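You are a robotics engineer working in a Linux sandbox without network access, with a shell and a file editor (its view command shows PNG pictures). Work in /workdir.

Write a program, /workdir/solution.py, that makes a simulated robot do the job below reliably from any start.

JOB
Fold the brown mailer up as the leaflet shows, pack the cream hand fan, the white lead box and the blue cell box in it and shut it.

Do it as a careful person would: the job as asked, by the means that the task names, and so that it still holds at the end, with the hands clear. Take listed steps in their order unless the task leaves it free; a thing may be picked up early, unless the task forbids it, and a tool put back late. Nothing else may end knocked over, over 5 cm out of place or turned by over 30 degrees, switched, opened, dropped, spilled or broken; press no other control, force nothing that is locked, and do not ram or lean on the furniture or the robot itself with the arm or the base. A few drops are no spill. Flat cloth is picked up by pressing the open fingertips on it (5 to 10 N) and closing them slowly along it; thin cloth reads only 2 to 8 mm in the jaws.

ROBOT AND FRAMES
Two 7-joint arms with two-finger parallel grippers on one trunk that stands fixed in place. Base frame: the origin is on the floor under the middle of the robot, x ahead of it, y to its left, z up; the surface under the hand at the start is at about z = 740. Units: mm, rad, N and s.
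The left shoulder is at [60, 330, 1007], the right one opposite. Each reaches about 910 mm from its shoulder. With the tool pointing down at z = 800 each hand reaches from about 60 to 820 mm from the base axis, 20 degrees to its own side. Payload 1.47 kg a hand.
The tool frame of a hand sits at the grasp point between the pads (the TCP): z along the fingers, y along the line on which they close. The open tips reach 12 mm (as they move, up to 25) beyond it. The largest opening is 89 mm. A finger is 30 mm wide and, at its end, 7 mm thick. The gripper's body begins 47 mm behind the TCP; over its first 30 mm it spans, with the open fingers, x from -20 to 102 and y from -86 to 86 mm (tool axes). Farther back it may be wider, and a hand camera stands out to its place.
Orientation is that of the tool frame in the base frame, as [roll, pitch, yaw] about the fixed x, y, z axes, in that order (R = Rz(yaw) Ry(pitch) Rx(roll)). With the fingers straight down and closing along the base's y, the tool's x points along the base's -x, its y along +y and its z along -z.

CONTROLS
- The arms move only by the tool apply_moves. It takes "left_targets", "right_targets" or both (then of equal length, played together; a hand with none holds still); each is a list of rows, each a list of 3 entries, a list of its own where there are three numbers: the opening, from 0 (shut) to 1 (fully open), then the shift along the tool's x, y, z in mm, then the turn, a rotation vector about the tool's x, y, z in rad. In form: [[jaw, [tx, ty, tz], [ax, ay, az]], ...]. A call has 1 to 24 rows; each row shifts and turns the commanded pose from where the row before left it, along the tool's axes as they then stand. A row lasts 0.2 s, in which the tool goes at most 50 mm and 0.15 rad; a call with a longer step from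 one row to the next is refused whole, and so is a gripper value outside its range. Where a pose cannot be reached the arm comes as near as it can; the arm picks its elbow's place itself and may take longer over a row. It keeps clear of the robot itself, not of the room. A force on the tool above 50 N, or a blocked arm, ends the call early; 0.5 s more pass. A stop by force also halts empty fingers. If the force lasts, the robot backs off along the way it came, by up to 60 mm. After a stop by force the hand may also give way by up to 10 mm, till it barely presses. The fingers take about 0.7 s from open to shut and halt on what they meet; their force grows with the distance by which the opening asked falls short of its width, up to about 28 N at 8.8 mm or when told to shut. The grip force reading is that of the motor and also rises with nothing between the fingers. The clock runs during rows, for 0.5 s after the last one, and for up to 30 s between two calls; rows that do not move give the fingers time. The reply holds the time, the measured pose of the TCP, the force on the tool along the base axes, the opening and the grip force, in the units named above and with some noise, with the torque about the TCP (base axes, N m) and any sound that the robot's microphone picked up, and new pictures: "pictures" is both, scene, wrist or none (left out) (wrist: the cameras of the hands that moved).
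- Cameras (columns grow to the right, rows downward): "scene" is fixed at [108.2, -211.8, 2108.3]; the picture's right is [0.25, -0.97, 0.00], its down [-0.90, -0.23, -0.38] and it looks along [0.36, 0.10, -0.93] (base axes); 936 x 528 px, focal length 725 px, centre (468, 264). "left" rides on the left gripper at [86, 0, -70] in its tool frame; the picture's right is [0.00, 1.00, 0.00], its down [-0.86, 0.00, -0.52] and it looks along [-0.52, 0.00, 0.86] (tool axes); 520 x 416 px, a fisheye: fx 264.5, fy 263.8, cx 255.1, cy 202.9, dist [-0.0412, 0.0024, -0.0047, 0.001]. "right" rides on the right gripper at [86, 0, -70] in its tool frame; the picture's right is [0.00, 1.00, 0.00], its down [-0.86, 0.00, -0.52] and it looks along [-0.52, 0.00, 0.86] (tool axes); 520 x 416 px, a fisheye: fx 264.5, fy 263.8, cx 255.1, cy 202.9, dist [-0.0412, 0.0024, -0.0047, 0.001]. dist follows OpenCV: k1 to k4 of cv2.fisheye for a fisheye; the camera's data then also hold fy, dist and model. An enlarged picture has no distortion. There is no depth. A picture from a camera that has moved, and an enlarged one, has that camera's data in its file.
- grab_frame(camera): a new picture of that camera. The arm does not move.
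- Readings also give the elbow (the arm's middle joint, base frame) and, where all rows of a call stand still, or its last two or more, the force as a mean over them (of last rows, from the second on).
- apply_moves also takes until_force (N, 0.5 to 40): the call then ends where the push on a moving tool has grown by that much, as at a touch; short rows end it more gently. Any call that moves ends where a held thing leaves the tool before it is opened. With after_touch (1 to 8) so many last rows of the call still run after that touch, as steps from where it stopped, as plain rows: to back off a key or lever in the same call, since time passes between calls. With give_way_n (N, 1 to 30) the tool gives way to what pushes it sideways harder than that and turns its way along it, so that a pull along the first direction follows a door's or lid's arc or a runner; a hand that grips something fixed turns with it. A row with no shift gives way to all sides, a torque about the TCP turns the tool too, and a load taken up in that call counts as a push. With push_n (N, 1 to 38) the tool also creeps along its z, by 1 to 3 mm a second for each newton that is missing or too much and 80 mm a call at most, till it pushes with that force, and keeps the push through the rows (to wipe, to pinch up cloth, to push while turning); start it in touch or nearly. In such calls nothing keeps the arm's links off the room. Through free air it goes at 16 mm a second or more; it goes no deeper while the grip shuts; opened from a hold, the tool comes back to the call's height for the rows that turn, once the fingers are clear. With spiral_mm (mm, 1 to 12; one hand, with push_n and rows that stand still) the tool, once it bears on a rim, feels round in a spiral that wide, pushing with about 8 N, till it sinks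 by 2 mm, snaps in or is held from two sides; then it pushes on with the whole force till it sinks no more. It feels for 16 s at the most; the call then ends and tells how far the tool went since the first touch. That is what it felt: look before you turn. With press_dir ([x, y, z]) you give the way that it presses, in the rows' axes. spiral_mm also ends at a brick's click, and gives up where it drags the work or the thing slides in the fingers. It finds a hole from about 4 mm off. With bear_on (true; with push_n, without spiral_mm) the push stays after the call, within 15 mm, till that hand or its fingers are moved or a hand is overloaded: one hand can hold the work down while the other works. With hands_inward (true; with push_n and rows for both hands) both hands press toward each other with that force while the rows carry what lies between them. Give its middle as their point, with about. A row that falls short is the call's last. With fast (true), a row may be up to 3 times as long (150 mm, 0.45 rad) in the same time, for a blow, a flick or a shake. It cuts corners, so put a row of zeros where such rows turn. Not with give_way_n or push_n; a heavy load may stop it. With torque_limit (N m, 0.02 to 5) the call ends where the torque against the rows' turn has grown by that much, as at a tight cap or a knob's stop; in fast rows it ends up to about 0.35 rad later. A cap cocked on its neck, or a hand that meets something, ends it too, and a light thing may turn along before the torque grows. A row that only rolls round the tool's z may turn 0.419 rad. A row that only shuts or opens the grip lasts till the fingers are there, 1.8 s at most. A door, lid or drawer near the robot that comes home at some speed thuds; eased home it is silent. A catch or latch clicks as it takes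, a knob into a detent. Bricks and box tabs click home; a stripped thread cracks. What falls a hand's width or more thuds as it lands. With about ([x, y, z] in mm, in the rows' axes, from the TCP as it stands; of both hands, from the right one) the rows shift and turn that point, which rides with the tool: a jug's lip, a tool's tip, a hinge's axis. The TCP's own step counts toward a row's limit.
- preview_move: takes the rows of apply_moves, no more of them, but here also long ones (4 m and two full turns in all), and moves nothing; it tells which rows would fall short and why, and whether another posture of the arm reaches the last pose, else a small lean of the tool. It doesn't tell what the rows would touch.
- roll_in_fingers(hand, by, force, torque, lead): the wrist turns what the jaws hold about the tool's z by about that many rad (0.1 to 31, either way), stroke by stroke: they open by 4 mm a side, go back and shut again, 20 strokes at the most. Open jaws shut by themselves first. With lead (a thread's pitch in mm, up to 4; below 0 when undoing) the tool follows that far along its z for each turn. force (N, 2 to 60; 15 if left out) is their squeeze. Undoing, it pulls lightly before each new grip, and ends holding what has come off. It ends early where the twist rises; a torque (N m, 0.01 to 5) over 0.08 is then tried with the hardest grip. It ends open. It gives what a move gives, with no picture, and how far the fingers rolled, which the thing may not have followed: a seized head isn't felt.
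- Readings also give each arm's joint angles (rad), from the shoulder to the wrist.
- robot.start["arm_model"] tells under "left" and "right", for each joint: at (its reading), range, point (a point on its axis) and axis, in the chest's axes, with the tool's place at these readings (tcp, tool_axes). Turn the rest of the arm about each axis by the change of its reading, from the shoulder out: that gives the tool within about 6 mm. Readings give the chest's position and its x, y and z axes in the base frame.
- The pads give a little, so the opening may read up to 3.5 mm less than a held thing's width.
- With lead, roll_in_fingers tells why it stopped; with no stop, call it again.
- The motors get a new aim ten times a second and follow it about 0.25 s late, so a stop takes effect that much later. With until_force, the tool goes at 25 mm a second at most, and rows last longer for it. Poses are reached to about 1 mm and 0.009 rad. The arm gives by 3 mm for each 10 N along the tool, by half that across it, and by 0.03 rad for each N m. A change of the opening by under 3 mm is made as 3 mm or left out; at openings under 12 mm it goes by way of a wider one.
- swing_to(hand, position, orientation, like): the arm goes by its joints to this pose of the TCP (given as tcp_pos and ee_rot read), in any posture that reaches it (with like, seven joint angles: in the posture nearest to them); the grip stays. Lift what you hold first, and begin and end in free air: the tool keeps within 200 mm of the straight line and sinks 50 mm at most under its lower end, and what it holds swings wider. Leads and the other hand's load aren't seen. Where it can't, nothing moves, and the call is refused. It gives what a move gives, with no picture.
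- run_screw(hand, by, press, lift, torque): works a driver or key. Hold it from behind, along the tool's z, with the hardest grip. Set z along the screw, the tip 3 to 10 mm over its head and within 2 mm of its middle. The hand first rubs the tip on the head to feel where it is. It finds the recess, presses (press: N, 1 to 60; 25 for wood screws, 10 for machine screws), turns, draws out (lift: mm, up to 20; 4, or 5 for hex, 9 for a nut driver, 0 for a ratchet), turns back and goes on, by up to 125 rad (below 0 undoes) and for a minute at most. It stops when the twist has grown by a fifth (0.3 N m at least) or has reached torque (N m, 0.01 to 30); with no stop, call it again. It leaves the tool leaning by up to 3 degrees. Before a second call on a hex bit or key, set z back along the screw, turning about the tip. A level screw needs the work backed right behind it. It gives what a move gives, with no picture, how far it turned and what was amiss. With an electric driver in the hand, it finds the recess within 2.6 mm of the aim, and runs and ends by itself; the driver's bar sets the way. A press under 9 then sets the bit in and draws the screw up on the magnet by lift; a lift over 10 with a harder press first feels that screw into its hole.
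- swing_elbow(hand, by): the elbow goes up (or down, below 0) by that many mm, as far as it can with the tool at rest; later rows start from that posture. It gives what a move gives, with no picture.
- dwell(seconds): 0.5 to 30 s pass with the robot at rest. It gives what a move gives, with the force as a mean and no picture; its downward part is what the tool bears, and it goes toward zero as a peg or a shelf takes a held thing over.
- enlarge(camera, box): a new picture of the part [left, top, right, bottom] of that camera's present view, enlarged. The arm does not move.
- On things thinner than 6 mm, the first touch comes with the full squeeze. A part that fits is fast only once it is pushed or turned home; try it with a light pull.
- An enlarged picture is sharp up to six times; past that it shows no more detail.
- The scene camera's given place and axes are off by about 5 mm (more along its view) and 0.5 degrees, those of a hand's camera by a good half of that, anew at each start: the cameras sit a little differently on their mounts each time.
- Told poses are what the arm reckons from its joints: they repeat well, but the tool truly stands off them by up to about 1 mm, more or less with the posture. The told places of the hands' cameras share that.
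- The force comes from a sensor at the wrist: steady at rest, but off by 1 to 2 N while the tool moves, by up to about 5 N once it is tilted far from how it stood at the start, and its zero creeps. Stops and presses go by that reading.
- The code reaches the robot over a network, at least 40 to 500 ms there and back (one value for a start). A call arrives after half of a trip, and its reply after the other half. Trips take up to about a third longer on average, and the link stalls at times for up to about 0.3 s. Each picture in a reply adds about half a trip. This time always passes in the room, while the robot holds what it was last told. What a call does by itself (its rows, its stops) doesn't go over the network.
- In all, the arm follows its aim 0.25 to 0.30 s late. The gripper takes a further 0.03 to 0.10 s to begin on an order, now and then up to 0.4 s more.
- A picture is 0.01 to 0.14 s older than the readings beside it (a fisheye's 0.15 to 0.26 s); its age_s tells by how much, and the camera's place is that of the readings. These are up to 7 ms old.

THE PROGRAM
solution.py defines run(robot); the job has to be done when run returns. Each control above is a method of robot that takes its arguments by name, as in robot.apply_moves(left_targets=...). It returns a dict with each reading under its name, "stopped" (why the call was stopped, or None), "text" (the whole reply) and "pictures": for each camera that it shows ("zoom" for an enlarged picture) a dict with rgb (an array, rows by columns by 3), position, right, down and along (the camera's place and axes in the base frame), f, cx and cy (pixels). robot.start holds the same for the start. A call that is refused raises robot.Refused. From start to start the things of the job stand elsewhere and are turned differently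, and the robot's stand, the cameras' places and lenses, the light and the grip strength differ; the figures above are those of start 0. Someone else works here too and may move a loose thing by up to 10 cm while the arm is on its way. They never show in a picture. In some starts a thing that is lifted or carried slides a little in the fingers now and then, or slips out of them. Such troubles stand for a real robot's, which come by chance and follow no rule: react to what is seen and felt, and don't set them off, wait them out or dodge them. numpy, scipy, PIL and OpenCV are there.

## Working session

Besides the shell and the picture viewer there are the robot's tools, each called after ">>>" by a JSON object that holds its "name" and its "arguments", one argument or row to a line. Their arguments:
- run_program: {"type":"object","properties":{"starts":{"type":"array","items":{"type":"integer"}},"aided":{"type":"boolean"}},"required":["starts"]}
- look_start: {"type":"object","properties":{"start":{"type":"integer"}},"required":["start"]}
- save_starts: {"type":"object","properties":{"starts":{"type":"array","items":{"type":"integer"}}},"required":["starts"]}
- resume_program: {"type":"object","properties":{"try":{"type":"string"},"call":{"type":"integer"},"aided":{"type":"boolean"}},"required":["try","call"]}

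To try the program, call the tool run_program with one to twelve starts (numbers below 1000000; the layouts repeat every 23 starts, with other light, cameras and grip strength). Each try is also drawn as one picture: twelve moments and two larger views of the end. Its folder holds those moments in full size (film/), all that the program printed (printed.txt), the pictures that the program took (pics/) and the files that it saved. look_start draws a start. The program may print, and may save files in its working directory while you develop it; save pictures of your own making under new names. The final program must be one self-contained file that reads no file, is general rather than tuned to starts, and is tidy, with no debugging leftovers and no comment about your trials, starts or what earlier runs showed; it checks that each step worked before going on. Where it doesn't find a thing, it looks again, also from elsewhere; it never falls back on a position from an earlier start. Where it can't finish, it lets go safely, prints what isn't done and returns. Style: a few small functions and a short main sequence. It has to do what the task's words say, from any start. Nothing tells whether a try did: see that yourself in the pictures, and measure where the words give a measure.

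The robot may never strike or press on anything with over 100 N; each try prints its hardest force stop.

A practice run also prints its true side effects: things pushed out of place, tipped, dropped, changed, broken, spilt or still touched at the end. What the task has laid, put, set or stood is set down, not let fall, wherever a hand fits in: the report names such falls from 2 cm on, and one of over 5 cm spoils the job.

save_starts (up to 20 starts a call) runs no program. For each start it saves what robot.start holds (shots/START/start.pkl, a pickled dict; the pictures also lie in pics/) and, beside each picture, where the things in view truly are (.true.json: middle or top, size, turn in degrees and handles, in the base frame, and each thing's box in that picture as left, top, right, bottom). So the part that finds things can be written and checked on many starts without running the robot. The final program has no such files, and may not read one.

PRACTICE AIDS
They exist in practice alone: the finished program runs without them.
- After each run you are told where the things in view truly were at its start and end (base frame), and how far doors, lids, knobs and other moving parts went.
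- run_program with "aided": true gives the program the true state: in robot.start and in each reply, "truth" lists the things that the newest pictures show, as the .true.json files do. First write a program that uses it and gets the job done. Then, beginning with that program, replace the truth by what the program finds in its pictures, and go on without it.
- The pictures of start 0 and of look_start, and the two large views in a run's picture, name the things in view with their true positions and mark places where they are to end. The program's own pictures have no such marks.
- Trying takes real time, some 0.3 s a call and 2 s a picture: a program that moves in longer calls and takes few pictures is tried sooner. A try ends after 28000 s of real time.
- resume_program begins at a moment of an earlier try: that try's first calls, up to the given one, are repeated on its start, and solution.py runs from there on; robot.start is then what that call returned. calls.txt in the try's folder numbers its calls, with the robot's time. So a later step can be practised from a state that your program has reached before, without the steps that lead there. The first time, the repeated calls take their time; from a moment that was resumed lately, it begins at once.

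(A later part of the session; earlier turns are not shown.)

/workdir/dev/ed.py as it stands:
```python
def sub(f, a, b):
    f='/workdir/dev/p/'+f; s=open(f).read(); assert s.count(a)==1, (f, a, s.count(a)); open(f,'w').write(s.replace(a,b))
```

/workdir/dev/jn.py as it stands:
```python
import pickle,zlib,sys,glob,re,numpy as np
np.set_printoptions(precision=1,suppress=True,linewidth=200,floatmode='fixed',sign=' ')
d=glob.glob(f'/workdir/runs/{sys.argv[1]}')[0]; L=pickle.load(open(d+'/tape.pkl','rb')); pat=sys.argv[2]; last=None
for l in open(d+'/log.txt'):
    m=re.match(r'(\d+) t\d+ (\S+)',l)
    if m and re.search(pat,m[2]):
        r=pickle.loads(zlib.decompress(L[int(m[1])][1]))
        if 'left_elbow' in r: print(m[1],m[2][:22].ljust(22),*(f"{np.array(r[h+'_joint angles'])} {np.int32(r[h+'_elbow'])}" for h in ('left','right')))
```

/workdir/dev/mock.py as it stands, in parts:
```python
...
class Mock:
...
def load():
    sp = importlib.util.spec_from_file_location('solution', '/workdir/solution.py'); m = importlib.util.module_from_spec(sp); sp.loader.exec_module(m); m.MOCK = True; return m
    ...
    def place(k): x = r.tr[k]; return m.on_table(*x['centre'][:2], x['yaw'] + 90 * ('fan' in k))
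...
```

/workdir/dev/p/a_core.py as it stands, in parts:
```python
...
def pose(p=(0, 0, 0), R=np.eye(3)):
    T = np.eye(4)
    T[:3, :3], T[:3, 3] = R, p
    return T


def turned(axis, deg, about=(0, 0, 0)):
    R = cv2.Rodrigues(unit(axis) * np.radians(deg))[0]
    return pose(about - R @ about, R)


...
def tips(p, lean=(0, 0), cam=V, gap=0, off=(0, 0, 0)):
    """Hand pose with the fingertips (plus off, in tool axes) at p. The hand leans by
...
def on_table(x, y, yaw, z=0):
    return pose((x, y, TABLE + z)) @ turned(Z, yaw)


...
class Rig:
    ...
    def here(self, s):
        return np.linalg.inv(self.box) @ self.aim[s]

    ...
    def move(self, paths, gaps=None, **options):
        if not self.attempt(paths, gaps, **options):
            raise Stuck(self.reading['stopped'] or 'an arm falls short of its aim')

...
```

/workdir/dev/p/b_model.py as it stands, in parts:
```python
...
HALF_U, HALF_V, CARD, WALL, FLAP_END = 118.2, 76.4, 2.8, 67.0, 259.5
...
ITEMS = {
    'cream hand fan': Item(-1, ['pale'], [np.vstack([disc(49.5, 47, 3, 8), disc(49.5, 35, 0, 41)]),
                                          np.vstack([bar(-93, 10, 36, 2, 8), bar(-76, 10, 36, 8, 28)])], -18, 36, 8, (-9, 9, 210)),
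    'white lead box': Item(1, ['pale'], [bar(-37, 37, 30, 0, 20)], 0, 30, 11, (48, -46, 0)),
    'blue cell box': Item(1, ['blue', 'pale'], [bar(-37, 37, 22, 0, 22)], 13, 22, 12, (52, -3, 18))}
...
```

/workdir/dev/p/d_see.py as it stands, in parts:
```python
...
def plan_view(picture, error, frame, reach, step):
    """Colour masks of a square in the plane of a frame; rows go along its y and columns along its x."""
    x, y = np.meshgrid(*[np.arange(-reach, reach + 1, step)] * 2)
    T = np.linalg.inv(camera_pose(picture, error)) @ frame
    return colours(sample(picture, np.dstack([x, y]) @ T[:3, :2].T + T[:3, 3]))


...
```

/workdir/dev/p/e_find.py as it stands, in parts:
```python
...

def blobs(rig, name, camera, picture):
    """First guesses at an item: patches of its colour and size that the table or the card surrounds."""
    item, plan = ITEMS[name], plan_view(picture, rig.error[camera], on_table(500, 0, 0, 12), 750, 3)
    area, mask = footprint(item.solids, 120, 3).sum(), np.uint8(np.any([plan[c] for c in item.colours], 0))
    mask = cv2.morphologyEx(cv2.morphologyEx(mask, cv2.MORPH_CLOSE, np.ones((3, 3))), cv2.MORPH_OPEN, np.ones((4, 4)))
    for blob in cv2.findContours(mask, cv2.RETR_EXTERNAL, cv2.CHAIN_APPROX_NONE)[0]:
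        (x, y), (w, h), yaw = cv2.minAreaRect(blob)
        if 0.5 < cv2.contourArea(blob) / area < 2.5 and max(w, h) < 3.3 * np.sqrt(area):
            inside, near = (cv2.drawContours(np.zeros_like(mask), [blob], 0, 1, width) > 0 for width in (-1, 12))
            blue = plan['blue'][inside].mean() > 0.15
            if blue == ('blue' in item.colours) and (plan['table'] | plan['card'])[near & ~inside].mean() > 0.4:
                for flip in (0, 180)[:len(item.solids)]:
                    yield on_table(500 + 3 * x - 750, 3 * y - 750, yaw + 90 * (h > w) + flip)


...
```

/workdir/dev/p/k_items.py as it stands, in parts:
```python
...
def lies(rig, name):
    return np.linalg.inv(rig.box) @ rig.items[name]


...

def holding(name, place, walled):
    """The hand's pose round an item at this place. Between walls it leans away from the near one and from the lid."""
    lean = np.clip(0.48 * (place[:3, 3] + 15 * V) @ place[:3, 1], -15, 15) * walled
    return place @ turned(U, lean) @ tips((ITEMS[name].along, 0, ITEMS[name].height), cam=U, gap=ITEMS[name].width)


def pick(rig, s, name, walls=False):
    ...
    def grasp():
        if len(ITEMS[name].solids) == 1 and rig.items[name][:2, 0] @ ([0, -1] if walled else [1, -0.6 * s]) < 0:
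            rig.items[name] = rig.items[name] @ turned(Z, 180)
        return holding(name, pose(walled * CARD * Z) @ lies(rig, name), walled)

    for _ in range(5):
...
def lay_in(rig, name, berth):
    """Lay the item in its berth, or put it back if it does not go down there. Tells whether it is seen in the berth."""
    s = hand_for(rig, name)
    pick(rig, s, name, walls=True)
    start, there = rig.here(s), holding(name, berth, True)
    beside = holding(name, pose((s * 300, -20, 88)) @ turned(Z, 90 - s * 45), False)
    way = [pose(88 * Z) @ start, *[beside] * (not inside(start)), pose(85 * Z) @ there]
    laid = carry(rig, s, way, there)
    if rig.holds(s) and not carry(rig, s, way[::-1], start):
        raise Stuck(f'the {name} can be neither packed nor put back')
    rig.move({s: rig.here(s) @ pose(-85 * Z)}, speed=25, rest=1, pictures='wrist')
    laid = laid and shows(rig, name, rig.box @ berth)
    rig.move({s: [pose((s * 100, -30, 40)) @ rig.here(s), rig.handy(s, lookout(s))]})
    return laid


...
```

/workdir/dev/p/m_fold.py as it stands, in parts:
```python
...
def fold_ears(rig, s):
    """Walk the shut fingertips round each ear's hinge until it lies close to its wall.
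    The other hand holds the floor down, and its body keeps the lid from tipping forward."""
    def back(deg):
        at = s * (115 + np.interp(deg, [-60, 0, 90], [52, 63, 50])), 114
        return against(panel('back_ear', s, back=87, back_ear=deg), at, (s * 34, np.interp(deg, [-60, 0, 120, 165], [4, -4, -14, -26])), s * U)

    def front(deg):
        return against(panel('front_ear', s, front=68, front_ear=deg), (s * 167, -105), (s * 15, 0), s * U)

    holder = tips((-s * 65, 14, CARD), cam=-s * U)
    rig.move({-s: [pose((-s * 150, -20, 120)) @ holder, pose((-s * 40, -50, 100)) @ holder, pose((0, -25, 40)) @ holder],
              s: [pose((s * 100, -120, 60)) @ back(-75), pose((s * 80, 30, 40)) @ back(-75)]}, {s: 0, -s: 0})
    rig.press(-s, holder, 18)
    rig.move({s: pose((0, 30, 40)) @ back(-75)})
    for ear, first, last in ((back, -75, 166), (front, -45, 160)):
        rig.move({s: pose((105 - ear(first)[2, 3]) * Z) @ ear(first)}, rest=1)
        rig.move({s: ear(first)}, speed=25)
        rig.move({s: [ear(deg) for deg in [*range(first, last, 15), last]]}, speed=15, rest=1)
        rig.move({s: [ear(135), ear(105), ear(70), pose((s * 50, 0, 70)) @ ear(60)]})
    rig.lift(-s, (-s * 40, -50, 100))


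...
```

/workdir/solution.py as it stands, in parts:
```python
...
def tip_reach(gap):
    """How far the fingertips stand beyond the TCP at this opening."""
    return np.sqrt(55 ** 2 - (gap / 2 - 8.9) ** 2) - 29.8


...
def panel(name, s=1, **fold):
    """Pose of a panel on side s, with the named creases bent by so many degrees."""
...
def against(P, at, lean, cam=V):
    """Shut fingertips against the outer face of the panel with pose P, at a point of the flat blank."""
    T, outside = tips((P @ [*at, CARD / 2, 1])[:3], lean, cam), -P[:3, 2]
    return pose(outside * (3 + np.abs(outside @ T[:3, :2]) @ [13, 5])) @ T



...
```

```bash
cd /workdir; for d in runs/090_start* runs/08[01]_start*; do echo -n "$d: "; grep -E "fold_ears:" $d/log.txt | awk '{print $1,$3,$4,$5,$6,$7,$8,$9,$10,$11}' | sed -n '10,11p' | tr '\n' ';' | cut -c1-200; echo; done; diff <(sed -n '/^def fold_ears/,/^def straighten/p' dev/old/p081/m_fold.py) <(sed -n '/^def fold_ears/,/^def straighten/p' dev/p/m_fold.py); python3 - <<'E'
import sys; sys.path.insert(0,'/workdir')
import solution as m, numpy as np
s=1
for deg in (-45,-30,-15,0,15,30):
    T=m.against(m.panel('front_ear', s, front=68, front_ear=deg), (s * 167, -105), (s * 15, 0), s * m.U)
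    print(deg,(T@[0,0,m.tip_reach(0),1])[:3])
E
python3 dev/jn.py '090_start16' 'fold_ears' | head -12;  python3 dev/jn.py '090_start20' 'fold_ears' | sed -n 9,12p; python3 dev/jn.py '090_start17' 'fold_ears' | sed -n 9,12p
```

```text
runs/090_start16: 105 fold_ears:943 r[ 142 -128 80] F[0 0 0] g0;106 fold_ears:944 r[ 141 -129 13] F[0 0 0] g0;

runs/090_start17: 120 fold_ears:943 r[ 141 -129 80] F[0 0 0] g0;121 fold_ears:944 r[ 141 -128 11] F[ 0 -2 2];

runs/090_start18: 164 fold_ears:943 r[ 141 -130 82] F[0 0 0] g0;165 fold_ears:944 r[ 141 -130 11] F[0 0 0] g0;

runs/090_start19: 107 fold_ears:943 r[ 141 -128 80] F[0 0 0] g0;108 fold_ears:944 r[ 142 -127 11] F[ 1 -1 3];

runs/090_start20: 107 fold_ears:943 r[ 141 -127 80] F[0 0 0] g0;108 fold_ears:944 r[ 141 -127 12] F[0 0 0] g0;

runs/080_start47: 129 fold_ears:833 r[ 142 -131 82] F[ 0 -1 0];130 fold_ears:834 r[ 142 -130 11] F[0 0 0] g0;

runs/080_start52: 96 fold_ears:833 r[ 141 -128 81] F[0 0 0] g0;97 fold_ears:834 r[ 141 -128 11] F[0 0 0] g0;

runs/080_start62: 105 fold_ears:833 r[ 142 -129 80] F[1 0 0] g0;106 fold_ears:834 r[ 141 -129 10] F[ 2 -2 4];

runs/081_start46: 87 fold_ears:833 r[ 141 -128 80] F[ 0 -1 0];88 fold_ears:834 r[ 140 -127 11] F[1 1 1] g0;

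runs/081_start49: 139 fold_ears:833 r[ 141 -130 81] F[0 0 0] g0;140 fold_ears:834 r[ 142 -130 11] F[0 0 0] g0;

runs/081_start55: 119 fold_ears:833 r[ 142 -128 81] F[0 0 0] g0;120 fold_ears:834 r[ 142 -127 13] F[ 4 -7 14];

runs/081_start57: 118 fold_ears:833 r[ 141 -129 80] F[1 0 0] g0;119 fold_ears:834 r[ 141 -127 9] F[ 2 -2 4];

runs/081_start63: 111 fold_ears:833 r[ 141 -128 80] F[0 0 0] g0;112 fold_ears:834 r[ 141 -127 11] F[ 4 -5 12];

runs/081_start65: 107 fold_ears:833 r[ 143 -127 81] F[0 0 0] g0;108 fold_ears:834 r[ 143 -128 11] F[0 0 0] g0;

-45 [ 141.7 -130.5   10.4]
-30 [ 153.9 -121.    14.2]
-15 [ 162.8 -108.1   19.4]
0 [167.  -95.4  24.6]
15 [168.3 -85.4  28.6]
30 [167.2 -74.6  33. ]
96 fold_ears:938          [-0.4  0.4  1.0  2.2 -0.5  0.7  2.6] [  208   342  1265] [ 0.1  0.6 -0.0  1.7  0.7  1.1  1.2] [ 264 -321 1222]
97 fold_ears:940          [-0.3  0.5  0.8  2.2 -0.6  0.7  2.6] [  244   339  1240] [ 0.1  0.6 -0.0  1.7  0.7  1.1  1.2] [ 265 -321 1222]
98 fold_ears:940          [-0.2  0.5  0.8  2.2 -0.6  0.7  2.6] [  247   338  1238] [ 0.1  0.6 -0.0  1.7  0.7  1.1  1.2] [ 265 -321 1222]
99 fold_ears:940          [-0.2  0.5  0.8  2.2 -0.6  0.7  2.6] [  246   338  1239] [ 0.1  0.6 -0.0  1.7  0.7  1.1  1.2] [ 265 -321 1222]
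100 fold_ears:941          [-0.2  0.5  0.8  2.2 -0.6  0.7  2.6] [  246   338  1239] [ 0.2  0.6  0.0  1.7  0.7  1.0  1.3] [ 266 -295 1219]
101 fold_ears:943          [-0.2  0.5  0.8  2.2 -0.6  0.7  2.6] [  246   338  1239] [ 0.2  0.5  0.0  1.8  0.7  0.9  1.3] [ 243 -298 1240]
102 fold_ears:944          [-0.2  0.5  0.8  2.2 -0.6  0.7  2.6] [  245   336  1238] [ 0.2  0.6  0.0  1.8  0.8  0.9  1.2] [ 262 -296 1222]
103 fold_ears:945          [-0.2  0.5  0.8  2.2 -0.6  0.7  2.6] [  245   336  1238] [ 0.2  0.3  0.3  2.3  1.9  0.2  0.1] [ 193 -281 1268]
104 fold_ears:946          [-0.2  0.5  0.8  2.2 -0.6  0.7  2.6] [  245   336  1238] [-0.0  0.0  0.1  2.4  0.9  0.8  0.9] [ 127 -327 1297]
105 fold_ears:943          [-0.2  0.5  0.8  2.2 -0.6  0.7  2.6] [  245   336  1238] [ 0.1 -0.3  0.4  2.8  0.6  0.6  1.6] [   3 -318 1298]
106 fold_ears:944          [-0.2  0.5  0.8  2.2 -0.6  0.7  2.6] [  245   336  1238] [ 0.2 -0.1  0.4  2.8  0.8  0.4  1.4] [  81 -306 1303]
114 fold_ears:938          [-0.4  0.4  1.0  2.3 -0.5  0.7  2.6] [  206   339  1266] [ 0.2  0.6 -0.2  1.7  0.8  1.1  1.1] [ 261 -297 1224]
106 fold_ears:946          [-2.1 -0.4  2.7  2.2  0.3  0.6  1.9] [  160   203  1256] [ 0.1  0.0  0.0  2.4  0.9  0.8  0.9] [ 125 -326 1296]
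107 fold_ears:943          [-2.1 -0.4  2.7  2.2  0.3  0.6  1.9] [  160   203  1256] [ 0.2 -0.3  0.3  2.8  0.6  0.6  1.6] [   6 -324 1299]
108 fold_ears:944          [-2.1 -0.4  2.7  2.2  0.3  0.6  1.9] [  159   203  1256] [ 0.3 -0.1  0.3  2.8  0.8  0.4  1.4] [  84 -304 1303]
118 fold_ears:938          [-0.2  0.3  0.8  2.3 -0.4  0.7  2.5] [  189   317  1275] [ 0.0  0.6  0.0  1.7  0.7  1.0  1.2] [ 262 -321 1225]
119 fold_ears:946          [-1.6 -0.6  2.2  2.2  0.8  0.8  1.6] [  113   133  1223] [-0.0  0.0  0.1  2.4  0.9  0.8  0.9] [ 120 -327 1298]
120 fold_ears:943          [-1.6 -0.6  2.2  2.2  0.8  0.8  1.6] [  113   133  1223] [ 0.1 -0.4  0.4  2.8  0.7  0.6  1.5] [  -4 -318 1297]
121 fold_ears:944          [-1.6 -0.6  2.2  2.2  0.8  0.8  1.6] [  112   132  1223] [ 0.2 -0.1  0.4  2.8  0.8  0.3  1.4] [  80 -304 1303]
122 fold_ears:945          [-1.6 -0.6  2.2  2.2  0.8  0.8  1.6] [  112   131  1223] [ 0.2  0.1  0.4  2.5  0.5  0.4  1.7] [ 130 -293 1294]
```

```bash
cd /workdir; python3 - <<'E'
import pickle,zlib
for d,c in (('090_start16',106),('090_start20',108)):
    L=pickle.load(open(f'runs/{d}/tape.pkl','rb'))
    for k in (c-1,c):
        r=pickle.loads(zlib.decompress(L[k][1])); print(r['text'][:1200]); print()
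E
grep -n -E "^ ?10[4-7]" runs/090_start16/calls.txt | cut -c1-600
```

```text
time: 240.7
left_tcp_pos: [466.3, 71.3, 767.0]
left_ee_rot: [3.138, 0.004, 1.597]
left_contact_force: [-2.0, 2.1, 18.6]
left_still pressing with: 18
left_wrist_torque: [0.14, 0.12, 0.0]
left_finger_gap: 0.0
left_grasp_force: 16.9
left_joint angles: [-0.246, 0.545, 0.817, 2.168, -0.641, 0.681, 2.613]
left_elbow: [245.9, 336.9, 1238.9]
right_tcp_pos: [331.7, -145.5, 844.0]
right_ee_rot: [-3.141, 0.258, -1.538]
right_contact_force: [0.1, -0.1, -0.3]
right_wrist_torque: [0.02, 0.02, 0.01]
right_finger_gap: 0.0
right_grasp_force: 17.9
right_joint angles: [0.147, -0.347, 0.377, 2.789, 0.614, 0.648, 1.559]
right_elbow: [3.9, -318.9, 1298.9]
right joints allow a turn about the tool's z of: [1.92, -5.76]
chest position: [-0.0, 0.0, 1006.9]
chest axes: [[1.0, 0.0, 0.0003], [0.0, 1.0, 0.0], [-0.0003, 0.0, 1.0]]

time: 242.3
left_tcp_pos: [466.3, 71.3, 767.3]
left_ee_rot: [3.14, 0.004, 1.597]
left_contact_force: [0.3, -0.2, 1.0]
left_wrist_torque: [0.01, 0.06, 0.0]
left_finger_gap: 0.0
left_grasp_force: 18.2
left_joint angles: [-0.244, 0.541, 0.815, 2.168, -0.635, 0.682, 2.611]
left_elbow: [245.9, 336.9, 1238.9]
right_tcp_pos: [330.3, -144.8, 777.1]
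right_ee_rot: [3.131, 0.258, -1.538]
right_contact_force: [0.1, -0.2, -0.2]
right_wrist_torque: [0.03, 0.02, 0.01]
right_finger_gap: 0.0
right_grasp_force: 17.4
right_joint angles: [0.192, -0.077, 0.389, 2.805, 0.754, 0.375, 1.415]
right_elbow: [81.9, -306.0, 1303.1]
right joints allow a turn about the tool's z of: [1.571, -4.538]
chest position: [0.3, 0.0, 1006.9]
chest axes: [[1.0, 0.0, 0.0001], [0.0, 1.0, 0.0], [-0.0001, 0.0, 1.0]]
stops so far: 1, the hardest at 50 N
stopped in row 3 (right hand): the force on the tool passed its limit at 50 N (the readings are from after the stop); the commanded pose is now the measured one

time: 261.0
left_tcp_pos: [465.3, 74.6, 766.9]
left_ee_rot: [3.135, 0.006, 1.606]
left_contact_force: [-2.3, 1.9, 17.0]
left_still pressing with: 18
left_wrist_torque: [-0.01, 0.0, 0.02]
left_finger_gap: 0.0
left_grasp_force: 22.0
left_joint angles: [-2.093, -0.412, 2.662, 2.206, 0.342, 0.583, 1.923]
left_elbow: [160.8, 203.0, 1256.8]
right_tcp_pos: [330.6, -141.3, 843.6]
right_ee_rot: [-3.136, 0.26, -1.533]
right_contact_force: [-0.2, -0.3, -0.1]
right_wrist_torque: [0.03, -0.04, 0.0]
right_finger_gap: 0.0
right_grasp_force: 23.1
right_joint angles: [0.208, -0.34, 0.33, 2.793, 0.593, 0.628, 1.583]
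right_elbow: [6.9, -324.1, 1299.9]
right joints allow a turn about the tool's z of: [1.571, -5.934]
chest position: [-0.2, 0.1, 1007.2]
chest axes: [[1.0, 0.0, 0.0003], [0.0, 1.0, 0.0], [-0.0003, 0.0, 1.0]]

time: 262.7
left_tcp_pos: [465.0, 75.1, 767.2]
left_ee_rot: [3.135, 0.004, 1.608]
left_contact_force: [-0.9, 0.7, 1.4]
left_wrist_torque: [-0.03, -0.02, 0.01]
left_finger_gap: 0.0
left_grasp_force: 22.1
left_joint angles: [-2.086, -0.412, 2.656, 2.208, 0.344, 0.585, 1.923]
left_elbow: [159.9, 203.0, 1256.9]
right_tcp_pos: [331.0, -140.7, 776.0]
right_ee_rot: [3.14, 0.258, -1.534]
right_contact_force: [0.1, 0.1, 0.3]
right_wrist_torque: [-0.03, 0.0, 0.0]
right_finger_gap: 0.0
right_grasp_force: 23.2
right_joint angles: [0.26, -0.065, 0.335, 2.801, 0.759, 0.354, 1.421]
right_elbow: [84.9, -304.9, 1303.0]
right joints allow a turn about the tool's z of: [1.571, -4.363]
chest position: [0.1, 0.1, 1007.2]
chest axes: [[1.0, 0.0, 0.0001], [0.0, 1.0, 0.0], [-0.0001, 0.0, 1.0]]
stops so far: 1, the hardest at 50 N
stopped in row 3 (right hand): the force on the tool passed its limit at 50 N (the readings are from after the stop); the commanded pose is now the measured one

104:104 238.7 s apply_moves
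105:105 240.7 s apply_moves
106:106 242.3 s apply_moves
107:107 244.6 s apply_moves
```

```bash
cd /workdir; cat > dev/forces.py <<'E'
import re,sys,glob,numpy as np,collections
T=collections.defaultdict(list)
for pat in sys.argv[1:]:
  for d in sorted(glob.glob(f'/workdir/runs/{pat}_*')):
    for l in open(d+'/log.txt'):
        m=re.match(r'(\d+) t\d+ (\w+):(\d+) (.*)',l)
        if m:
            for h,f in re.findall(r'([lr])\[[^]]*\] F\[([^]]*)\]',m[4]):
                T[(int(m[3]),m[2])].append(np.linalg.norm([float(x) for x in f.split()]))
for k in sorted(T):
    v=np.array(T[k])
    if v.max()>8: print(k,len(v),'median %.0f max %.0f'%(np.median(v),v.max()))
E
python3 dev/forces.py 090; dev/cut 090_start18 "== raise the front" "== raise the back" 40 230 | grep -v LOOK | head -20; grep -n -A3 -B3 "out of reach" runs/090_start18/log.txt | cut -c1-260 | head -30
```

```text
(807, 'drag_to_edge') 21 median 5 max 9
(809, 'drag_to_edge') 9 median 6 max 10
(825, 'fold_front_wall') 15 median 18 max 22
(835, 'fold_front_wall') 5 median 10 max 11
(906, 'raise_lid') 15 median 10 max 18
(917, 'fold_back_wall') 15 median 19 max 22
(921, 'fold_back_wall') 5 median 35 max 36
(922, 'fold_back_wall') 10 median 17 max 21
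(940, 'fold_ears') 36 median 17 max 21
(979, 'fold_side') 10 median 15 max 17
(987, 'fold_side') 10 median 26 max 28
(1062, 'lead_flap_in') 4 median 7 max 9
(1074, 'press_lid') 4 median 11 max 12
== raise the front wall
drag [ 157.2 -170.9    0. ]
drag [  99.7 -104.4    0. ]
66 t168 let_go:223 r[ 115 -144  369] F[0 0 0] g89
67 t170 let_go:223 l[107 -55  93] F[-1  0  0] g89
== raise the front wall
drag [ 38.3 -35.9   0. ]
drag [13.3 -7.   0. ]
95 t228 fold_front_wall:824 l[-24  52  39] F[-1  1  1] g89 r[  98 -108   98] F[0 0 0] g89
96 t229 fold_front_wall:825 l[-25  52  13] F[0 0 1] g89
97 t231 fold_front_wall:825 l[-24  51   9] F[-6 -1 21] g89
98 t233 fold_front_wall:825 l[-24  51   9] F[-1  1 21] g89
99 t234 fold_front_wall:826 r[  98 -108   27] F[0 0 0] g89
100 t236 fold_front_wall:827 r[  98 -100    4] F[0 0 0] g89
101 t237 fold_front_wall:830 r[ 98 -98   3] F[0 0 0] g89 !! stopped in row 5 (right hand): touch
felt 0.335
102 t240 fold_front_wall:833 r[ 99 -84  44] F[ 0 -4 -4] g89
103 t243 fold_front_wall:834 r[98 -7 69] F[-1 -3  4] g89
104 t246 fold_front_wall:835 r[98 14 50] F[-2 -6  7] g90
105 t248 fold_front_wall:836 r[ 98 -65 123] F[0 0 1] g89
102-drag [  99.7 -104.4    0. ]
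103-63 t163 drag_to_edge:809 l[ 81 -26   3] F[-2  3  6] g89
104-64 t166 drag_to_edge:809 l[108 -55   3] F[-2  2  5] g89
105:65 t167 drag_to_edge:810 l[108 -55  22] F[-1  1  0] g89 !! left hand out of reach, approached as far as the arm can: row 1 (row 1: the arm would meet the other arm; short by 20.0 mm and 0.0 rad)
106-66 t168 let_go:223 r[ 115 -144  369] F[0 0 0] g89
107-67 t170 let_go:223 l[107 -55  93] F[-1  0  0] g89
108:68 t173 view_from:447 l[ 93 -65 170] F[0 0 0] g89 !! left hand out of reach, approached as far as the arm can: row 3 (row 3: the arm would meet the other arm; short by 40.0 mm and 0.0 rad)
109-69 t176 view_from:450 l[-222  107  310] F[0 1 1] g89 r[ 171 -179  311] F[0 0 0] g89
110-72 t180 view_from:453 l[-223  107  310] F[0 1 1] g89 r[ 171 -179  311] F[0 0 0] g89
111-LOOK [464.6 296.4 -22.1] moved [ 58.3 -74.8   1.9] miss 0.004 seen 0.97 l=0 f=1 b=-1 | true d=[1.4 0.2 0.1] t0 
```

```bash
cd /workdir; sed -n '/== pack the cream/,$p' runs/090_start18/log.txt | cut -c1-200 | head -50; ls runs/090_start18/pics | tail -12
```

```text
== pack the cream hand fan
244 t595 pick:646 l[-515 -271  122] F[0 0 0] g62
245 t597 view_from:447 l[-545 -291  240] F[ 0 -1  0] g62
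246 t600 view_from:450 l[-241  -43  303] F[-1 -1  0] g62 r[243 -46 310] F[0 0 0] g89
249 t603 view_from:453 l[-243  -47  310] F[-1 -1  0] g89 r[243 -46 310] F[0 0 0] g89
250 t606 view_from:450 l[-380  -85  291] F[0 0 0] g89 r[380 -85 292] F[0 0 0] g89
253 t609 view_from:453 l[-380  -85  292] F[0 0 0] g89 r[380 -85 292] F[0 0 0] g89
254 t613 view_from:450 l[-381  114  292] F[0 0 0] g89 r[379 114 292] F[0 0 0] g89
257 t617 view_from:453 l[-381  114  292] F[0 0 0] g89 r[380 115 292] F[0 0 0] g89
258 t621 view_from:450 l[-192   18  312] F[0 0 0] g89 r[191  18 311] F[0 0 0] g89
261 t624 view_from:453 l[-192   18  312] F[0 0 0] g89 r[192  19 312] F[0 0 0] g89
262 t627 let_go:223 r[202  18 381] F[0 0 0] g89
263 t629 let_go:223 l[-202   19  381] F[ 0 -1 -1] g89
264 t632 view_from:450 l[-243  -45  310] F[-1  0  0] g89 r[243 -46 310] F[0 0 0] g89
267 t636 view_from:453 l[-243  -45  310] F[-1  0  0] g89 r[243 -46 310] F[0 0 0] g89
LOOK [511.6 267.  -89.7] moved [-0.   5.7 -0.3] miss 0.026 seen 0.97 l=-1 | true d=[ 0.   0.4 -0.3] t0 fw=89 liw=93 low=90 lwt=86 riw=94 row=90 rwt=86
268 t638 view_from:450 l[-243  -46  311] F[-1 -1  0] g89 r[243 -45 310] F[0 0 0] g89
271 t641 view_from:453 l[-243  -46  310] F[-1 -1  0] g89 r[243 -46 310] F[0 0 0] g89
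272 t643 view_from:450 l[-380  -84  292] F[0 0 0] g89 r[380 -83 291] F[0 0 0] g89
275 t647 view_from:453 l[-380  -84  292] F[0 0 0] g89 r[379 -83 292] F[ 0 -1  0] g89
276 t650 view_from:450 l[-381  116  292] F[0 0 0] g89 r[380 116 292] F[0 0 0] g89
279 t654 view_from:453 l[-381  116  292] F[0 0 0] g89 r[380 116 290] F[0 0 0] g89
280 t658 view_from:450 l[-192   20  313] F[0 0 0] g89 r[200  10 311] F[0 0 0] g89
283 t662 view_from:453 l[-192   20  312] F[0 0 0] g89 r[200  10 311] F[0 0 0] g89
284 t664 let_go:223 l[-201   20  382] F[-1  0  0] g89
285 t666 let_go:223 r[209  11 381] F[0 0 0] g89
329_left.json
329_left.png
329_right.json
329_right.png
329_scene.json
329_scene.png
333_left.json
333_left.png
333_right.json
333_right.png
333_scene.json
333_scene.png
```

```bash
cd /workdir/dev; python3 - <<'E'
from ed import sub
sub('e_find.py', '''def blobs(rig, name, camera, picture):
    """First guesses at an item: patches of its colour and size that the table or the card surrounds."""
    item, plan = ITEMS[name], plan_view(picture, rig.error[camera], on_table(500, 0, 0, 12), 750, 3)
''', '''def blobs(rig, name, camera, picture, middle):
    """First guesses at an item round this middle: patches of its colour and size that the table or the card surrounds."""
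    item, plan = ITEMS[name], plan_view(picture, rig.error[camera], on_table(*middle, 0, 12), 750, 3)
''')
sub('e_find.py', "yield on_table(500 + 3 * x - 750, 3 * y - 750, yaw + 90 * (h > w) + flip)", "yield on_table(*middle + [3 * x - 750, 3 * y - 750], yaw + 90 * (h > w) + flip)")
sub('e_find.py', "blobs(rig, name, camera, picture):", "blobs(rig, name, camera, picture, last[:2, 3]):")
sub('m_fold.py', '''    for ear, first, last in ((back, -75, 166), (front, -45, 160)):
        rig.move({s: pose((105 - ear(first)[2, 3]) * Z) @ ear(first)}, rest=1)
        rig.move({s: ear(first)}, speed=25)
''', '''    for ear, first, last, berth in ((back, -75, 166, 0), (front, -45, 160, 12)):
        start = pose(-berth * V) @ ear(first)
        rig.move({s: pose((105 - start[2, 3]) * Z) @ start}, rest=1)
        rig.move({s: start}, speed=25)
'''.replace('berth','clearance'))
E
cd ..; dev/rp 090_start18 243; grep -n "pick\|view_from:45[0-9]" runs/090_start18/log.txt | tail -22 | head -5 | cut -c1-100; grep -E "t59[0-9]|t58[0-9]" runs/090_start18/log.txt | cut -c1-100; grep -E " 5[89][0-9]\.[0-9] s" runs/090_start18/calls.txt
```

```text
REPLAY = ('090_start18', 243)
261:216 t523 view_from:453 l[-243  -44  310] F[-1  0  0] g89 r[243 -45 310] F[0 0 0] g89
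288:237 t578 view_from:450 l[-240  -40  299] F[-1  0  0] g0 r[240 -41 301] F[0 0 0] g50
289:240 t583 view_from:453 l[-242  -45  310] F[-1 -1  0] g88 r[243 -46 310] F[0 0 0] g89
295:244 t595 pick:646 l[-515 -271  122] F[0 0 0] g62
297:246 t600 view_from:450 l[-241  -43  303] F[-1 -1  0] g62 r[243 -46 310] F[0 0 0] g89
240 t583 view_from:453 l[-242  -45  310] F[-1 -1  0] g88 r[243 -46 310] F[0 0 0] g89
241 t588 seat_tabs:997 l[-113   -9   81] F[0 0 0] g0
242 t591 seat_tabs:998 l[-113   -9   71] F[0 0 0] g0 !! stopped in row 8 (left hand): the force on t
243 t592 seat_tabs:999 l[-174  -11  142] F[0 0 0] g0
244 t595 pick:646 l[-515 -271  122] F[0 0 0] g62
245 t597 view_from:447 l[-545 -291  240] F[ 0 -1  0] g62
245 581.4 s swing_elbow
246 583.0 s apply_moves
247 588.3 s apply_moves
248 590.7 s apply_moves
249 592.1 s apply_moves
250 595.2 s apply_moves
251 597.0 s apply_moves
252 599.8 s apply_moves
```

```bash
cd /workdir; grep -n -E "^REPLAY|clearance|def blobs|blobs\(rig" solution.py; ls runs | tail -3
```

```text
542:def blobs(rig, name, camera, picture, middle):
563:        for guess in blobs(rig, name, camera, picture, last[:2, 3]):
942:    for ear, first, last, clearance in ((back, -75, 166, 0), (front, -45, 160, 12)):
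943:        start = pose(-clearance * V) @ ear(first)
1163:REPLAY = ('090_start18', 243)
090_start18
090_start19
090_start20
```

>>> {"name": "resume_program", "arguments": {
  "try": "090_start18",
  "call": 249,
  "aided": true
}}

```text
start 18: the program ran to its end; ended at 811 s after 67 calls; force stops 0; side effects: mailer on the floor; packing fan on the floor; packing lead box on the floor; picture: runs/091_start18/film.png
truly, at the start (base frame, mm): brown mailer middle [424.0, 477.0, 741.0], turned -25.0 degrees; cream hand fan middle [313.0, 741.0, 761.0], turned -75.0 degrees; brown mailer inside top [425.0, 480.0, 743.0], turned -25.0 degrees; white lead box middle [576.0, 190.0, 750.0], turned 52.0 degrees; blue cell box middle [709.0, 331.0, 751.0], turned 60.0 degrees; brown mailer front wall middle [376.0, 377.0, 741.0], turned to 0.0 degrees (shut 90.0, open 0.0); brown mailer left front ear middle [241.0, 442.0, 741.0], turned to -0.0 degrees (shut 90.0, open 0.0); brown mailer left outer wall middle [286.0, 542.0, 741.0], turned to 0.0 degrees (shut 90.0, open 0.0); brown mailer left wall top middle [252.0, 558.0, 741.0], turned to 0.0 degrees (shut 90.0, open 0.0); brown mailer left inner wall middle [219.0, 574.0, 741.0], turned to 0.0 degrees (shut 90.0, open 0.0); brown mailer back wall middle [471.0, 577.0, 741.0], turned to -0.0 degrees (shut 90.0, open 0.0); brown mailer left back ear middle [335.0, 640.0, 741.0], turned to 0.0 degrees (shut 90.0, open 0.0); brown mailer right front ear middle [512.0, 314.0, 741.0], turned to -0.0 degrees (shut 90.0, open 0.0); brown mailer right outer wall middle [561.0, 411.0, 741.0], turned to 0.0 degrees (shut 90.0, open 0.0); brown mailer right wall top middle [595.0, 396.0, 741.0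], turned to 0.0 degrees (shut 90.0, open 0.0); brown mailer right back ear middle [606.0, 511.0, 741.0], turned to 0.0 degrees (shut 90.0, open 0.0)
truly, at the end (base frame, mm): brown mailer middle [593.0, 394.0, 1.0], turned -98.0 degrees; cream hand fan middle [324.0, 77.0, 18.0], turned -48.0 degrees; white lead box middle [315.0, 139.0, 10.0], turned 25.0 degrees; blue cell box middle [503.0, 197.0, 751.0], turned -79.0 degrees
truly, parts that move: brown mailer front wall turns from 90 (shut) to 0 (open) degrees: 0 at the start, 0 to 142.2 on the way, 89.3 at the end; brown mailer left front ear turns from 90 (shut) to 0 (open) degrees: -0 at the start, -14.6 to 159.4 on the way, 89.6 at the end; brown mailer left outer wall turns from 90 (shut) to 0 (open) degrees: 0 at the start, -0.3 to 90.2 on the way, 89.6 at the end; brown mailer left wall top turns from 90 (shut) to 0 (open) degrees: 0 at the start, 0 to 99 on the way, 86.3 at the end; brown mailer left inner wall turns from 90 (shut) to 0 (open) degrees: 0 at the start, 0 to 107.8 on the way, 93.1 at the end; brown mailer back wall turns from 90 (shut) to 0 (open) degrees: -0 at the start, -0.3 to 161.3 on the way, 89.6 at the end; brown mailer left back ear turns from 90 (shut) to 0 (open) degrees: 0 at the start, -75.4 to 157.8 on the way, 89.6 at the end; brown mailer right front ear turns from 90 (shut) to 0 (open) degrees: -0 at the start, -14.6 to 158.2 on the way, 89.6 at the end
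Trouble in trying to raise the front wall: an arm falls short of its aim
Trouble in trying to pack the blue cell box: the blue cell box can be neither packed nor put back
Stopped: the mailer does not look as it should. Not done: bend lid flaps, shut lid
['== pack the blue cell box'] 223s real
```

```bash
cd /workdir; sed -n '/== pack the cream/,$p' runs/091_start18/log.txt | sed 's/; the commanded.*//; s/the force on the tool changed by asked./touch/' | cut -c1-230 | head -85
```

```text
== pack the cream hand fan
244 t625 pick:646 l[-515 -271  121] F[0 0 0] g62
sight cream hand fan left [252.4 784.7  15.7] 0.0129 0.983
sight cream hand fan left [ 258.7  787.6 -168. ] 0.52 0.982
245 t627 pick:650 l[-514 -268   67] F[0 0 0] g62
246 t631 pick:651 l[-515 -268   12] F[0 0 0] g62
sight cream hand fan left [255.1 784.9  15. ] 0.101 0.824
247 t633 pick:655 l[-515 -268    8] F[0 0 0] g36
248 t638 carry:674 l[ 7 16 95] F[ 0  0 -1] g36
   moved cream hand fan [-12.    2.2 108. ] yaw 119 tilt 12
249 t642 carry:676 l[ 7 16 25] F[0 0 0] g36
   moved cream hand fan [-11.    2.2  38. ] yaw 120 tilt 12
250 t644 carry:677 l[ 6 16 17] F[0 0 0] g36 !! stopped in row 5 (left hand): touch
   moved cream hand fan [-11.    2.2  30. ] yaw 120 tilt 12
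set down 5.98
251 t645 carry:681 l[ 6 16 17] F[0 0 0] g44
   moved cream hand fan [-14.    4.2  24. ] yaw 118 tilt 2
252 t647 lay_in:738 l[ 16   0 101] F[0 0 0] g44
shows 0.858 2.64e+03
253 t652 lay_in:740 l[-240  -42  301] F[ 0 -1  0] g44
== pack the white lead box
254 t655 pick:646 l[-361 -362  122] F[0 0 0] g56 r[ 595 -114  313] F[0 0 0] g89
sight white lead box left [141.5 623.9  53.2] 0.0549 0.929
255 t657 pick:650 l[-360 -361   67] F[0 0 0] g56
256 t660 pick:651 l[-360 -361   11] F[-1 -1  0] g56
sight white lead box left [142.9 624.5  52.9] 0.0803 0.931
257 t662 pick:655 l[-361 -361    9] F[0 0 0] g30
258 t667 carry:674 l[-72 -36  97] F[ 0 -1 -1] g30
   moved white lead box [-71.4 -34.3  99. ] yaw 47.5 tilt 11
259 t670 carry:674 l[ 48 -44  98] F[ 0 -1 -1] g30
   moved white lead box [ 50.5 -43.4  99. ] yaw -0.529 tilt 14
260 t673 carry:676 l[ 49 -44  26] F[ 0 -1  0] g30
   moved white lead box [ 50.5 -43.4  27. ] yaw -0.529 tilt 14
261 t675 carry:677 l[ 48 -43  15] F[ 0 -1  0] g30 !! stopped in row 6 (left hand): touch
   moved white lead box [ 49.6 -42.4  16. ] yaw -0.529 tilt 14
set down 2.04
262 t676 carry:681 l[ 49 -44  16] F[ 0 -1  0] g36
   moved white lead box [ 50.5 -45.4  13. ] yaw -0.529 tilt 0
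263 t678 lay_in:738 l[ 49 -23  98] F[ 0 -1  0] g36
shows 0.852 1.87e+03
264 t682 lay_in:740 l[-239  -39  299] F[-1  0  0] g36
== pack the blue cell box
265 t686 pick:646 l[-441 -415  125] F[0 0 0] g48 r[ 595 -114  313] F[0 0 0] g89
sight blue cell box left [ 79.8 690.6  60.6] 0.054 0.997
266 t688 pick:650 l[-439 -415   70] F[0 0 0] g48
267 t691 pick:651 l[-440 -414   15] F[ 0 -1  0] g48
sight blue cell box left [ 79.6 690.5  60.4] 0.0449 0.975
268 t693 pick:655 l[-439 -414   12] F[ 0 -1  0] g22
269 t698 carry:674 l[-109   -4   98] F[-1 -1 -1] g22
   moved cream hand fan [-2.   7.1 24. ] yaw 111 tilt 4
   moved white lead box [ 61.5 -47.5  13. ] yaw -5.53 tilt 0
   moved blue cell box [-112.2  -15.9   97. ] yaw 72.5 tilt 2
270 t701 carry:674 l[65  1 98] F[ 0  0 -1] g22
   moved blue cell box [53.9 -3.4 97. ] yaw 17.5 tilt 3
271 t705 carry:676 l[65  0 30] F[ 0 -1  0] g22 !! stopped in row 8 (left hand): touch
   moved blue cell box [52.9 -3.4 29. ] yaw 17.5 tilt 3
set down 15.2
272 t710 carry:674 l[-378 -228  101] F[ 0 -1 -1] g22
   moved blue cell box [-368.2 -235.5  100. ] yaw 142 tilt 0
273 t712 carry:674 l[-438 -416  101] F[0 0 0] g22
   moved blue cell box [-428. -422.  100.] yaw 149 tilt 0
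274 t714 carry:676 l[-438 -415   78] F[0 0 0] g0 !! stopped in row 3 (left hand): the held thing left the tool
   moved blue cell box [-430. -421.   11.] yaw 149 tilt 0
set down 65
275 t716 let_go:223 r[ 594 -114  383] F[0 0 0] g89
276 t718 let_go:223 l[-439 -415  148] F[ 0 -1  0] g0
277 t719 view_from:447 l[-468 -435  235] F[ 0 -1  0] g0
278 t722 view_from:450 l[-239  -40  300] F[-1  0  0] g0 r[244 -46 310] F[0 0 0] g89
281 t726 view_from:453 l[-244  -45  311] F[-1  0  0] g88 r[243 -46 310] F[0 0 0] g89
LOOK [512.9 249.7 -97.4] moved [17.4  6.8 -8. ] miss 0.024 seen 0.83 l=-3 | true d=[-0.5  1.   0.4] t0 lfe=90 lwt=86 rbe=90 rfe=90 riw=94 row=90 rwt=86
sight blue cell box right [ 79.7 708.  135.8] 0.651 0.994
282 t730 view_from:450 l[-244  -45  310] F[-1 -1  0] g88 r[242 -46 310] F[0 0 0] g89
285 t734 view_from:453 l[-244  -45  310] F[-1 -1  0] g88 r[243 -46 310] F[0 0 0] g89
sight blue cell box scene [ 94.6 687.2  60.1] 0.0653 0.999
== pack the blue cell box
286 t738 pick:646 l[-392 -467  124] F[ 0 -1  0] g48 r[589 -38 312] F[0 0 0] g89
sight blue cell box left [ 80.3 691.3  59.6] 0.0398 0.999
287 t740 pick:650 l[-394 -482   69] F[ 0 -1  0] g48
288 t743 pick:651 l[-394 -482   14] F[ 0 -1  0] g48
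sight blue cell box left [ 80.4 690.8  59.6] 0.0505 0.962
289 t745 pick:655 l[-394 -481   12] F[ 0 -1  0] g22
290 t750 carry:674 l[-134   -5  101] F[-1 -1  2] g22
   moved cream hand fan [10.7 -7.6 24. ] yaw 115 tilt 4
   moved white lead box [ 77.1 -60.4  13. ] yaw -3.56 tilt 0
   moved blue cell box [-136.3  -16.7   99. ] yaw 80.4 tilt 1
```

View /workdir/runs/091_start18/film.png

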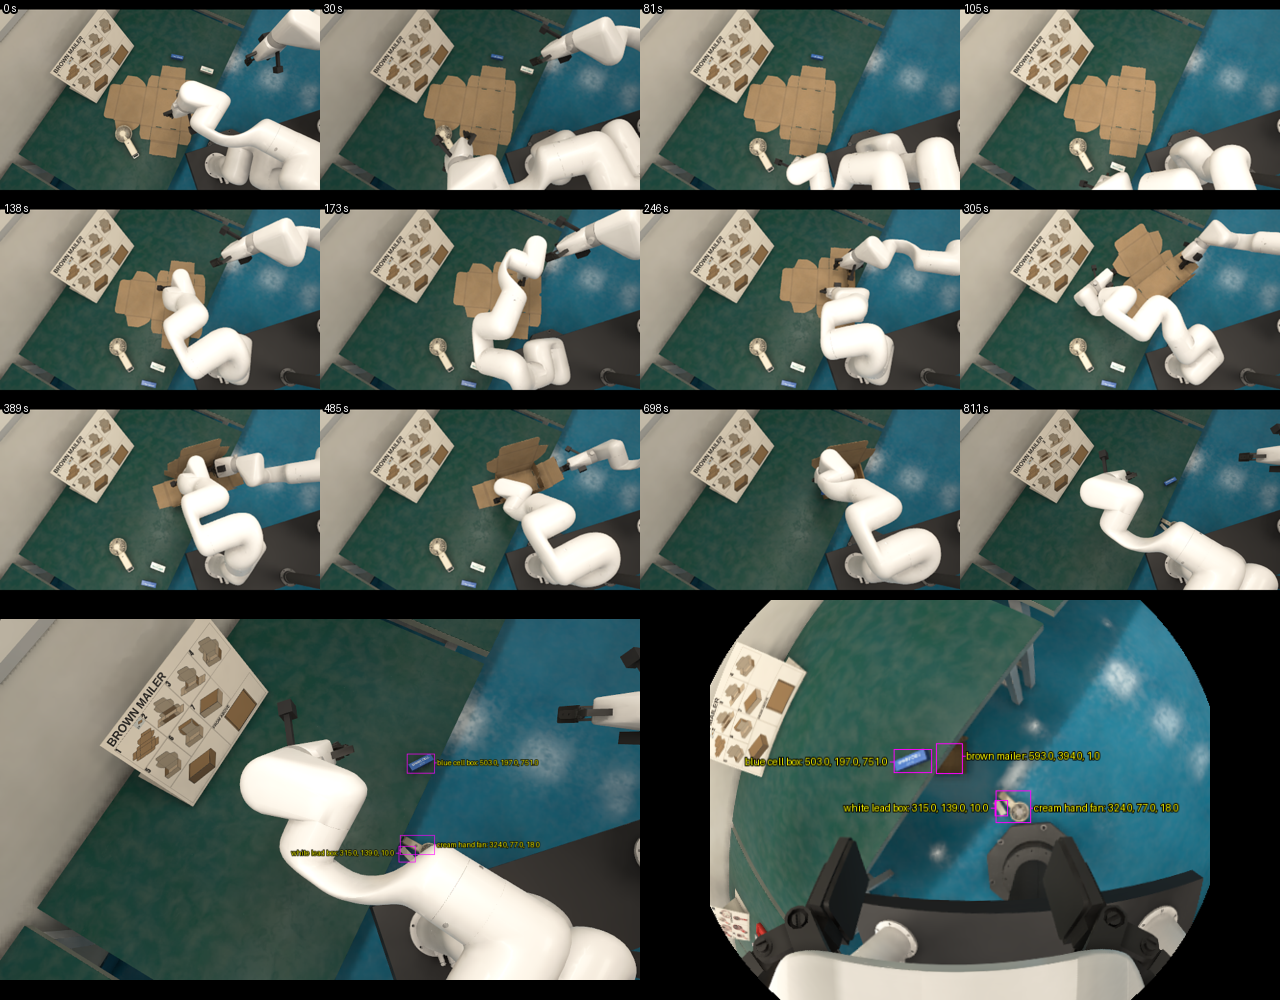

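```bash
cd /workdir/dev; python3 - <<'E'
from ed import sub
sub('k_items.py', '''def holding(name, place, walled):
    """The hand's pose round an item at this place. Between walls it leans away from the near one and from the lid."""
    lean = np.clip(0.48 * (place[:3, 3] + 15 * V) @ place[:3, 1], -15, 15) * walled
    return place @ turned(U, lean) @ tips((ITEMS[name].along, 0, ITEMS[name].height), cam=U, gap=ITEMS[name].width)
''', '''def holding(s, name, place, walled):
    """The hand's pose round an item at this place. Between walls it leans away from the near one and from the lid."""
    item, lean = ITEMS[name], np.clip(0.48 * (place[:3, 3] + 15 * V) @ place[:3, 1], -15, 15) * walled
    return place @ turned(U, lean) @ tips((item.along, 0, item.height), cam=s * item.hand * U, gap=item.width)
''')
sub('k_items.py', '''        if len(ITEMS[name].solids) == 1 and rig.items[name][:2, 0] @ ([0, -1] if walled else [1, -0.6 * s]) < 0:
            rig.items[name] = rig.items[name] @ turned(Z, 180)
        return holding(name, pose(walled * CARD * Z) @ lies(rig, name), walled)
''', '''        camera = s * ITEMS[name].hand * rig.items[name][:2, 0]
        if len(ITEMS[name].solids) == 1 and camera @ ([0, -s] if walled else [1, -0.6 * s]) < 0:
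            rig.items[name] = rig.items[name] @ turned(Z, 180)
        return holding(s, name, pose(walled * CARD * Z) @ lies(rig, name), walled)
''')
sub('k_items.py', '''    start, there = rig.here(s), holding(name, berth, True)
    beside = holding(name, pose((s * 300, -20, 88)) @ turned(Z, 90 - s * 45), False)
''', '''    start, there = rig.here(s), holding(s, name, berth, True)
    beside = tips((s * 300, -20, 99), cam=V + s * U)
''')
E
cd ..; dev/rp 091_start18 253; grep -E " 6[45][0-9]\.[0-9] s" runs/091_start18/calls.txt; timeout 400 python3 dev/mock.py 18 | cut -c1-900
```

```text
REPLAY = ('091_start18', 253)
255 642.1 s apply_moves
256 643.8 s apply_moves
257 645.0 s apply_moves
258 646.9 s apply_moves
259 651.6 s apply_moves
260 654.6 s apply_moves
261 656.6 s apply_moves
262 659.8 s apply_moves
18 450 534s 288 calls 1 parked {} tilts {'pinch_front_wall:844r': 1, 'fold_ears:942r': 3, 'fold_ears:941r': 1, 'fold_side:987r': 7, 'fold_side:989r': 7, 'fold_side:990r': 7, 'fold_wings:1013r': 2, 'fold_tuck:1040l': 3, 'lead_flap_in:1062r': 14, 'lead_flap_in:1063r': 18, 'lead_flap_in:1068r': 14} 
```

>>> {"name": "resume_program", "arguments": {
  "try": "091_start18",
  "call": 259,
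  "aided": true
}}

```text
start 18: the program ran to its end; ended at 875 s after 74 calls; force stops 0; side effects: none; picture: runs/092_start18/film.png
truly, at the start (base frame, mm): brown mailer middle [424.0, 477.0, 741.0], turned -25.0 degrees; cream hand fan middle [313.0, 741.0, 761.0], turned -75.0 degrees; brown mailer inside top [425.0, 480.0, 743.0], turned -25.0 degrees; white lead box middle [576.0, 190.0, 750.0], turned 52.0 degrees; blue cell box middle [709.0, 331.0, 751.0], turned 60.0 degrees; brown mailer front wall middle [376.0, 377.0, 741.0], turned to 0.0 degrees (shut 90.0, open 0.0); brown mailer left front ear middle [241.0, 442.0, 741.0], turned to -0.0 degrees (shut 90.0, open 0.0); brown mailer left outer wall middle [286.0, 542.0, 741.0], turned to 0.0 degrees (shut 90.0, open 0.0); brown mailer left wall top middle [252.0, 558.0, 741.0], turned to 0.0 degrees (shut 90.0, open 0.0); brown mailer left inner wall middle [219.0, 574.0, 741.0], turned to 0.0 degrees (shut 90.0, open 0.0); brown mailer back wall middle [471.0, 577.0, 741.0], turned to -0.0 degrees (shut 90.0, open 0.0); brown mailer left back ear middle [335.0, 640.0, 741.0], turned to 0.0 degrees (shut 90.0, open 0.0); brown mailer right front ear middle [512.0, 314.0, 741.0], turned to -0.0 degrees (shut 90.0, open 0.0); brown mailer right outer wall middle [561.0, 411.0, 741.0], turned to 0.0 degrees (shut 90.0, open 0.0); brown mailer right wall top middle [595.0, 396.0, 741.0], turned to 0.0 degrees (shut 90.0, open 0.0); brown mailer right back ear middle [606.0, 511.0, 741.0], turned to 0.0 degrees (shut 90.0, open 0.0)
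truly, at the end (base frame, mm): brown mailer left wall top middle [503.0, 404.0, 810.0], turned to 85.8 degrees (shut 90.0, open 0.0); brown mailer right wall top middle [500.0, 174.0, 810.0], turned to 85.4 degrees (shut 90.0, open 0.0); brown mailer left lid wing middle [502.0, 393.0, 785.0], turned to 96.2 degrees (shut 90.0, open 0.0); brown mailer left outer wall middle [503.0, 408.0, 776.0], turned to 89.6 degrees (shut 90.0, open 0.0); brown mailer right lid wing middle [499.0, 188.0, 785.0], turned to 103.1 degrees (shut 90.0, open 0.0); brown mailer right outer wall middle [500.0, 171.0, 776.0], turned to 89.6 degrees (shut 90.0, open 0.0); brown mailer left inner wall middle [503.0, 401.0, 776.0], turned to 93.6 degrees (shut 90.0, open 0.0); brown mailer right inner wall middle [500.0, 178.0, 776.0], turned to 94.0 degrees (shut 90.0, open 0.0); brown mailer lid middle [503.0, 289.0, 810.0], turned to 89.6 degrees (shut 90.0, open 0.0); brown mailer tuck flap middle [428.0, 290.0, 780.0], turned to 89.9 degrees (shut 90.0, open 0.0); brown mailer front wall middle [424.0, 290.0, 775.0], turned to 89.3 degrees (shut 90.0, open 0.0); brown mailer back wall middle [578.0, 288.0, 776.0], turned to 89.8 degrees (shut 90.0, open 0.0)
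truly, parts that move: brown mailer front wall turns from 90 (shut) to 0 (open) degrees: 0 at the start, 0 to 89.5 on the way, 89.3 at the end; brown mailer left front ear turns from 90 (shut) to 0 (open) degrees: -0 at the start, -0 to 89.6 on the way, 89.6 at the end; brown mailer left outer wall turns from 90 (shut) to 0 (open) degrees: 0 at the start, 0 to 89.6 on the way, 89.6 at the end; brown mailer left wall top turns from 90 (shut) to 0 (open) degrees: 0 at the start, 0 to 86.3 on the way, 85.8 at the end; brown mailer left inner wall turns from 90 (shut) to 0 (open) degrees: 0 at the start, 0 to 93.6 on the way, 93.6 at the end; brown mailer back wall turns from 90 (shut) to 0 (open) degrees: -0 at the start, -0 to 91.1 on the way, 89.8 at the end; brown mailer left back ear turns from 90 (shut) to 0 (open) degrees: 0 at the start, 0 to 0 on the way, 0 at the end; brown mailer right front ear turns from 90 (shut) to 0 (open) degrees: -0 at the start, -0 to 89.6 on the way, 89.6 at the end
Trouble in trying to raise the front wall: an arm falls short of its aim
['== lead the tuck flap in'] 245s real
```

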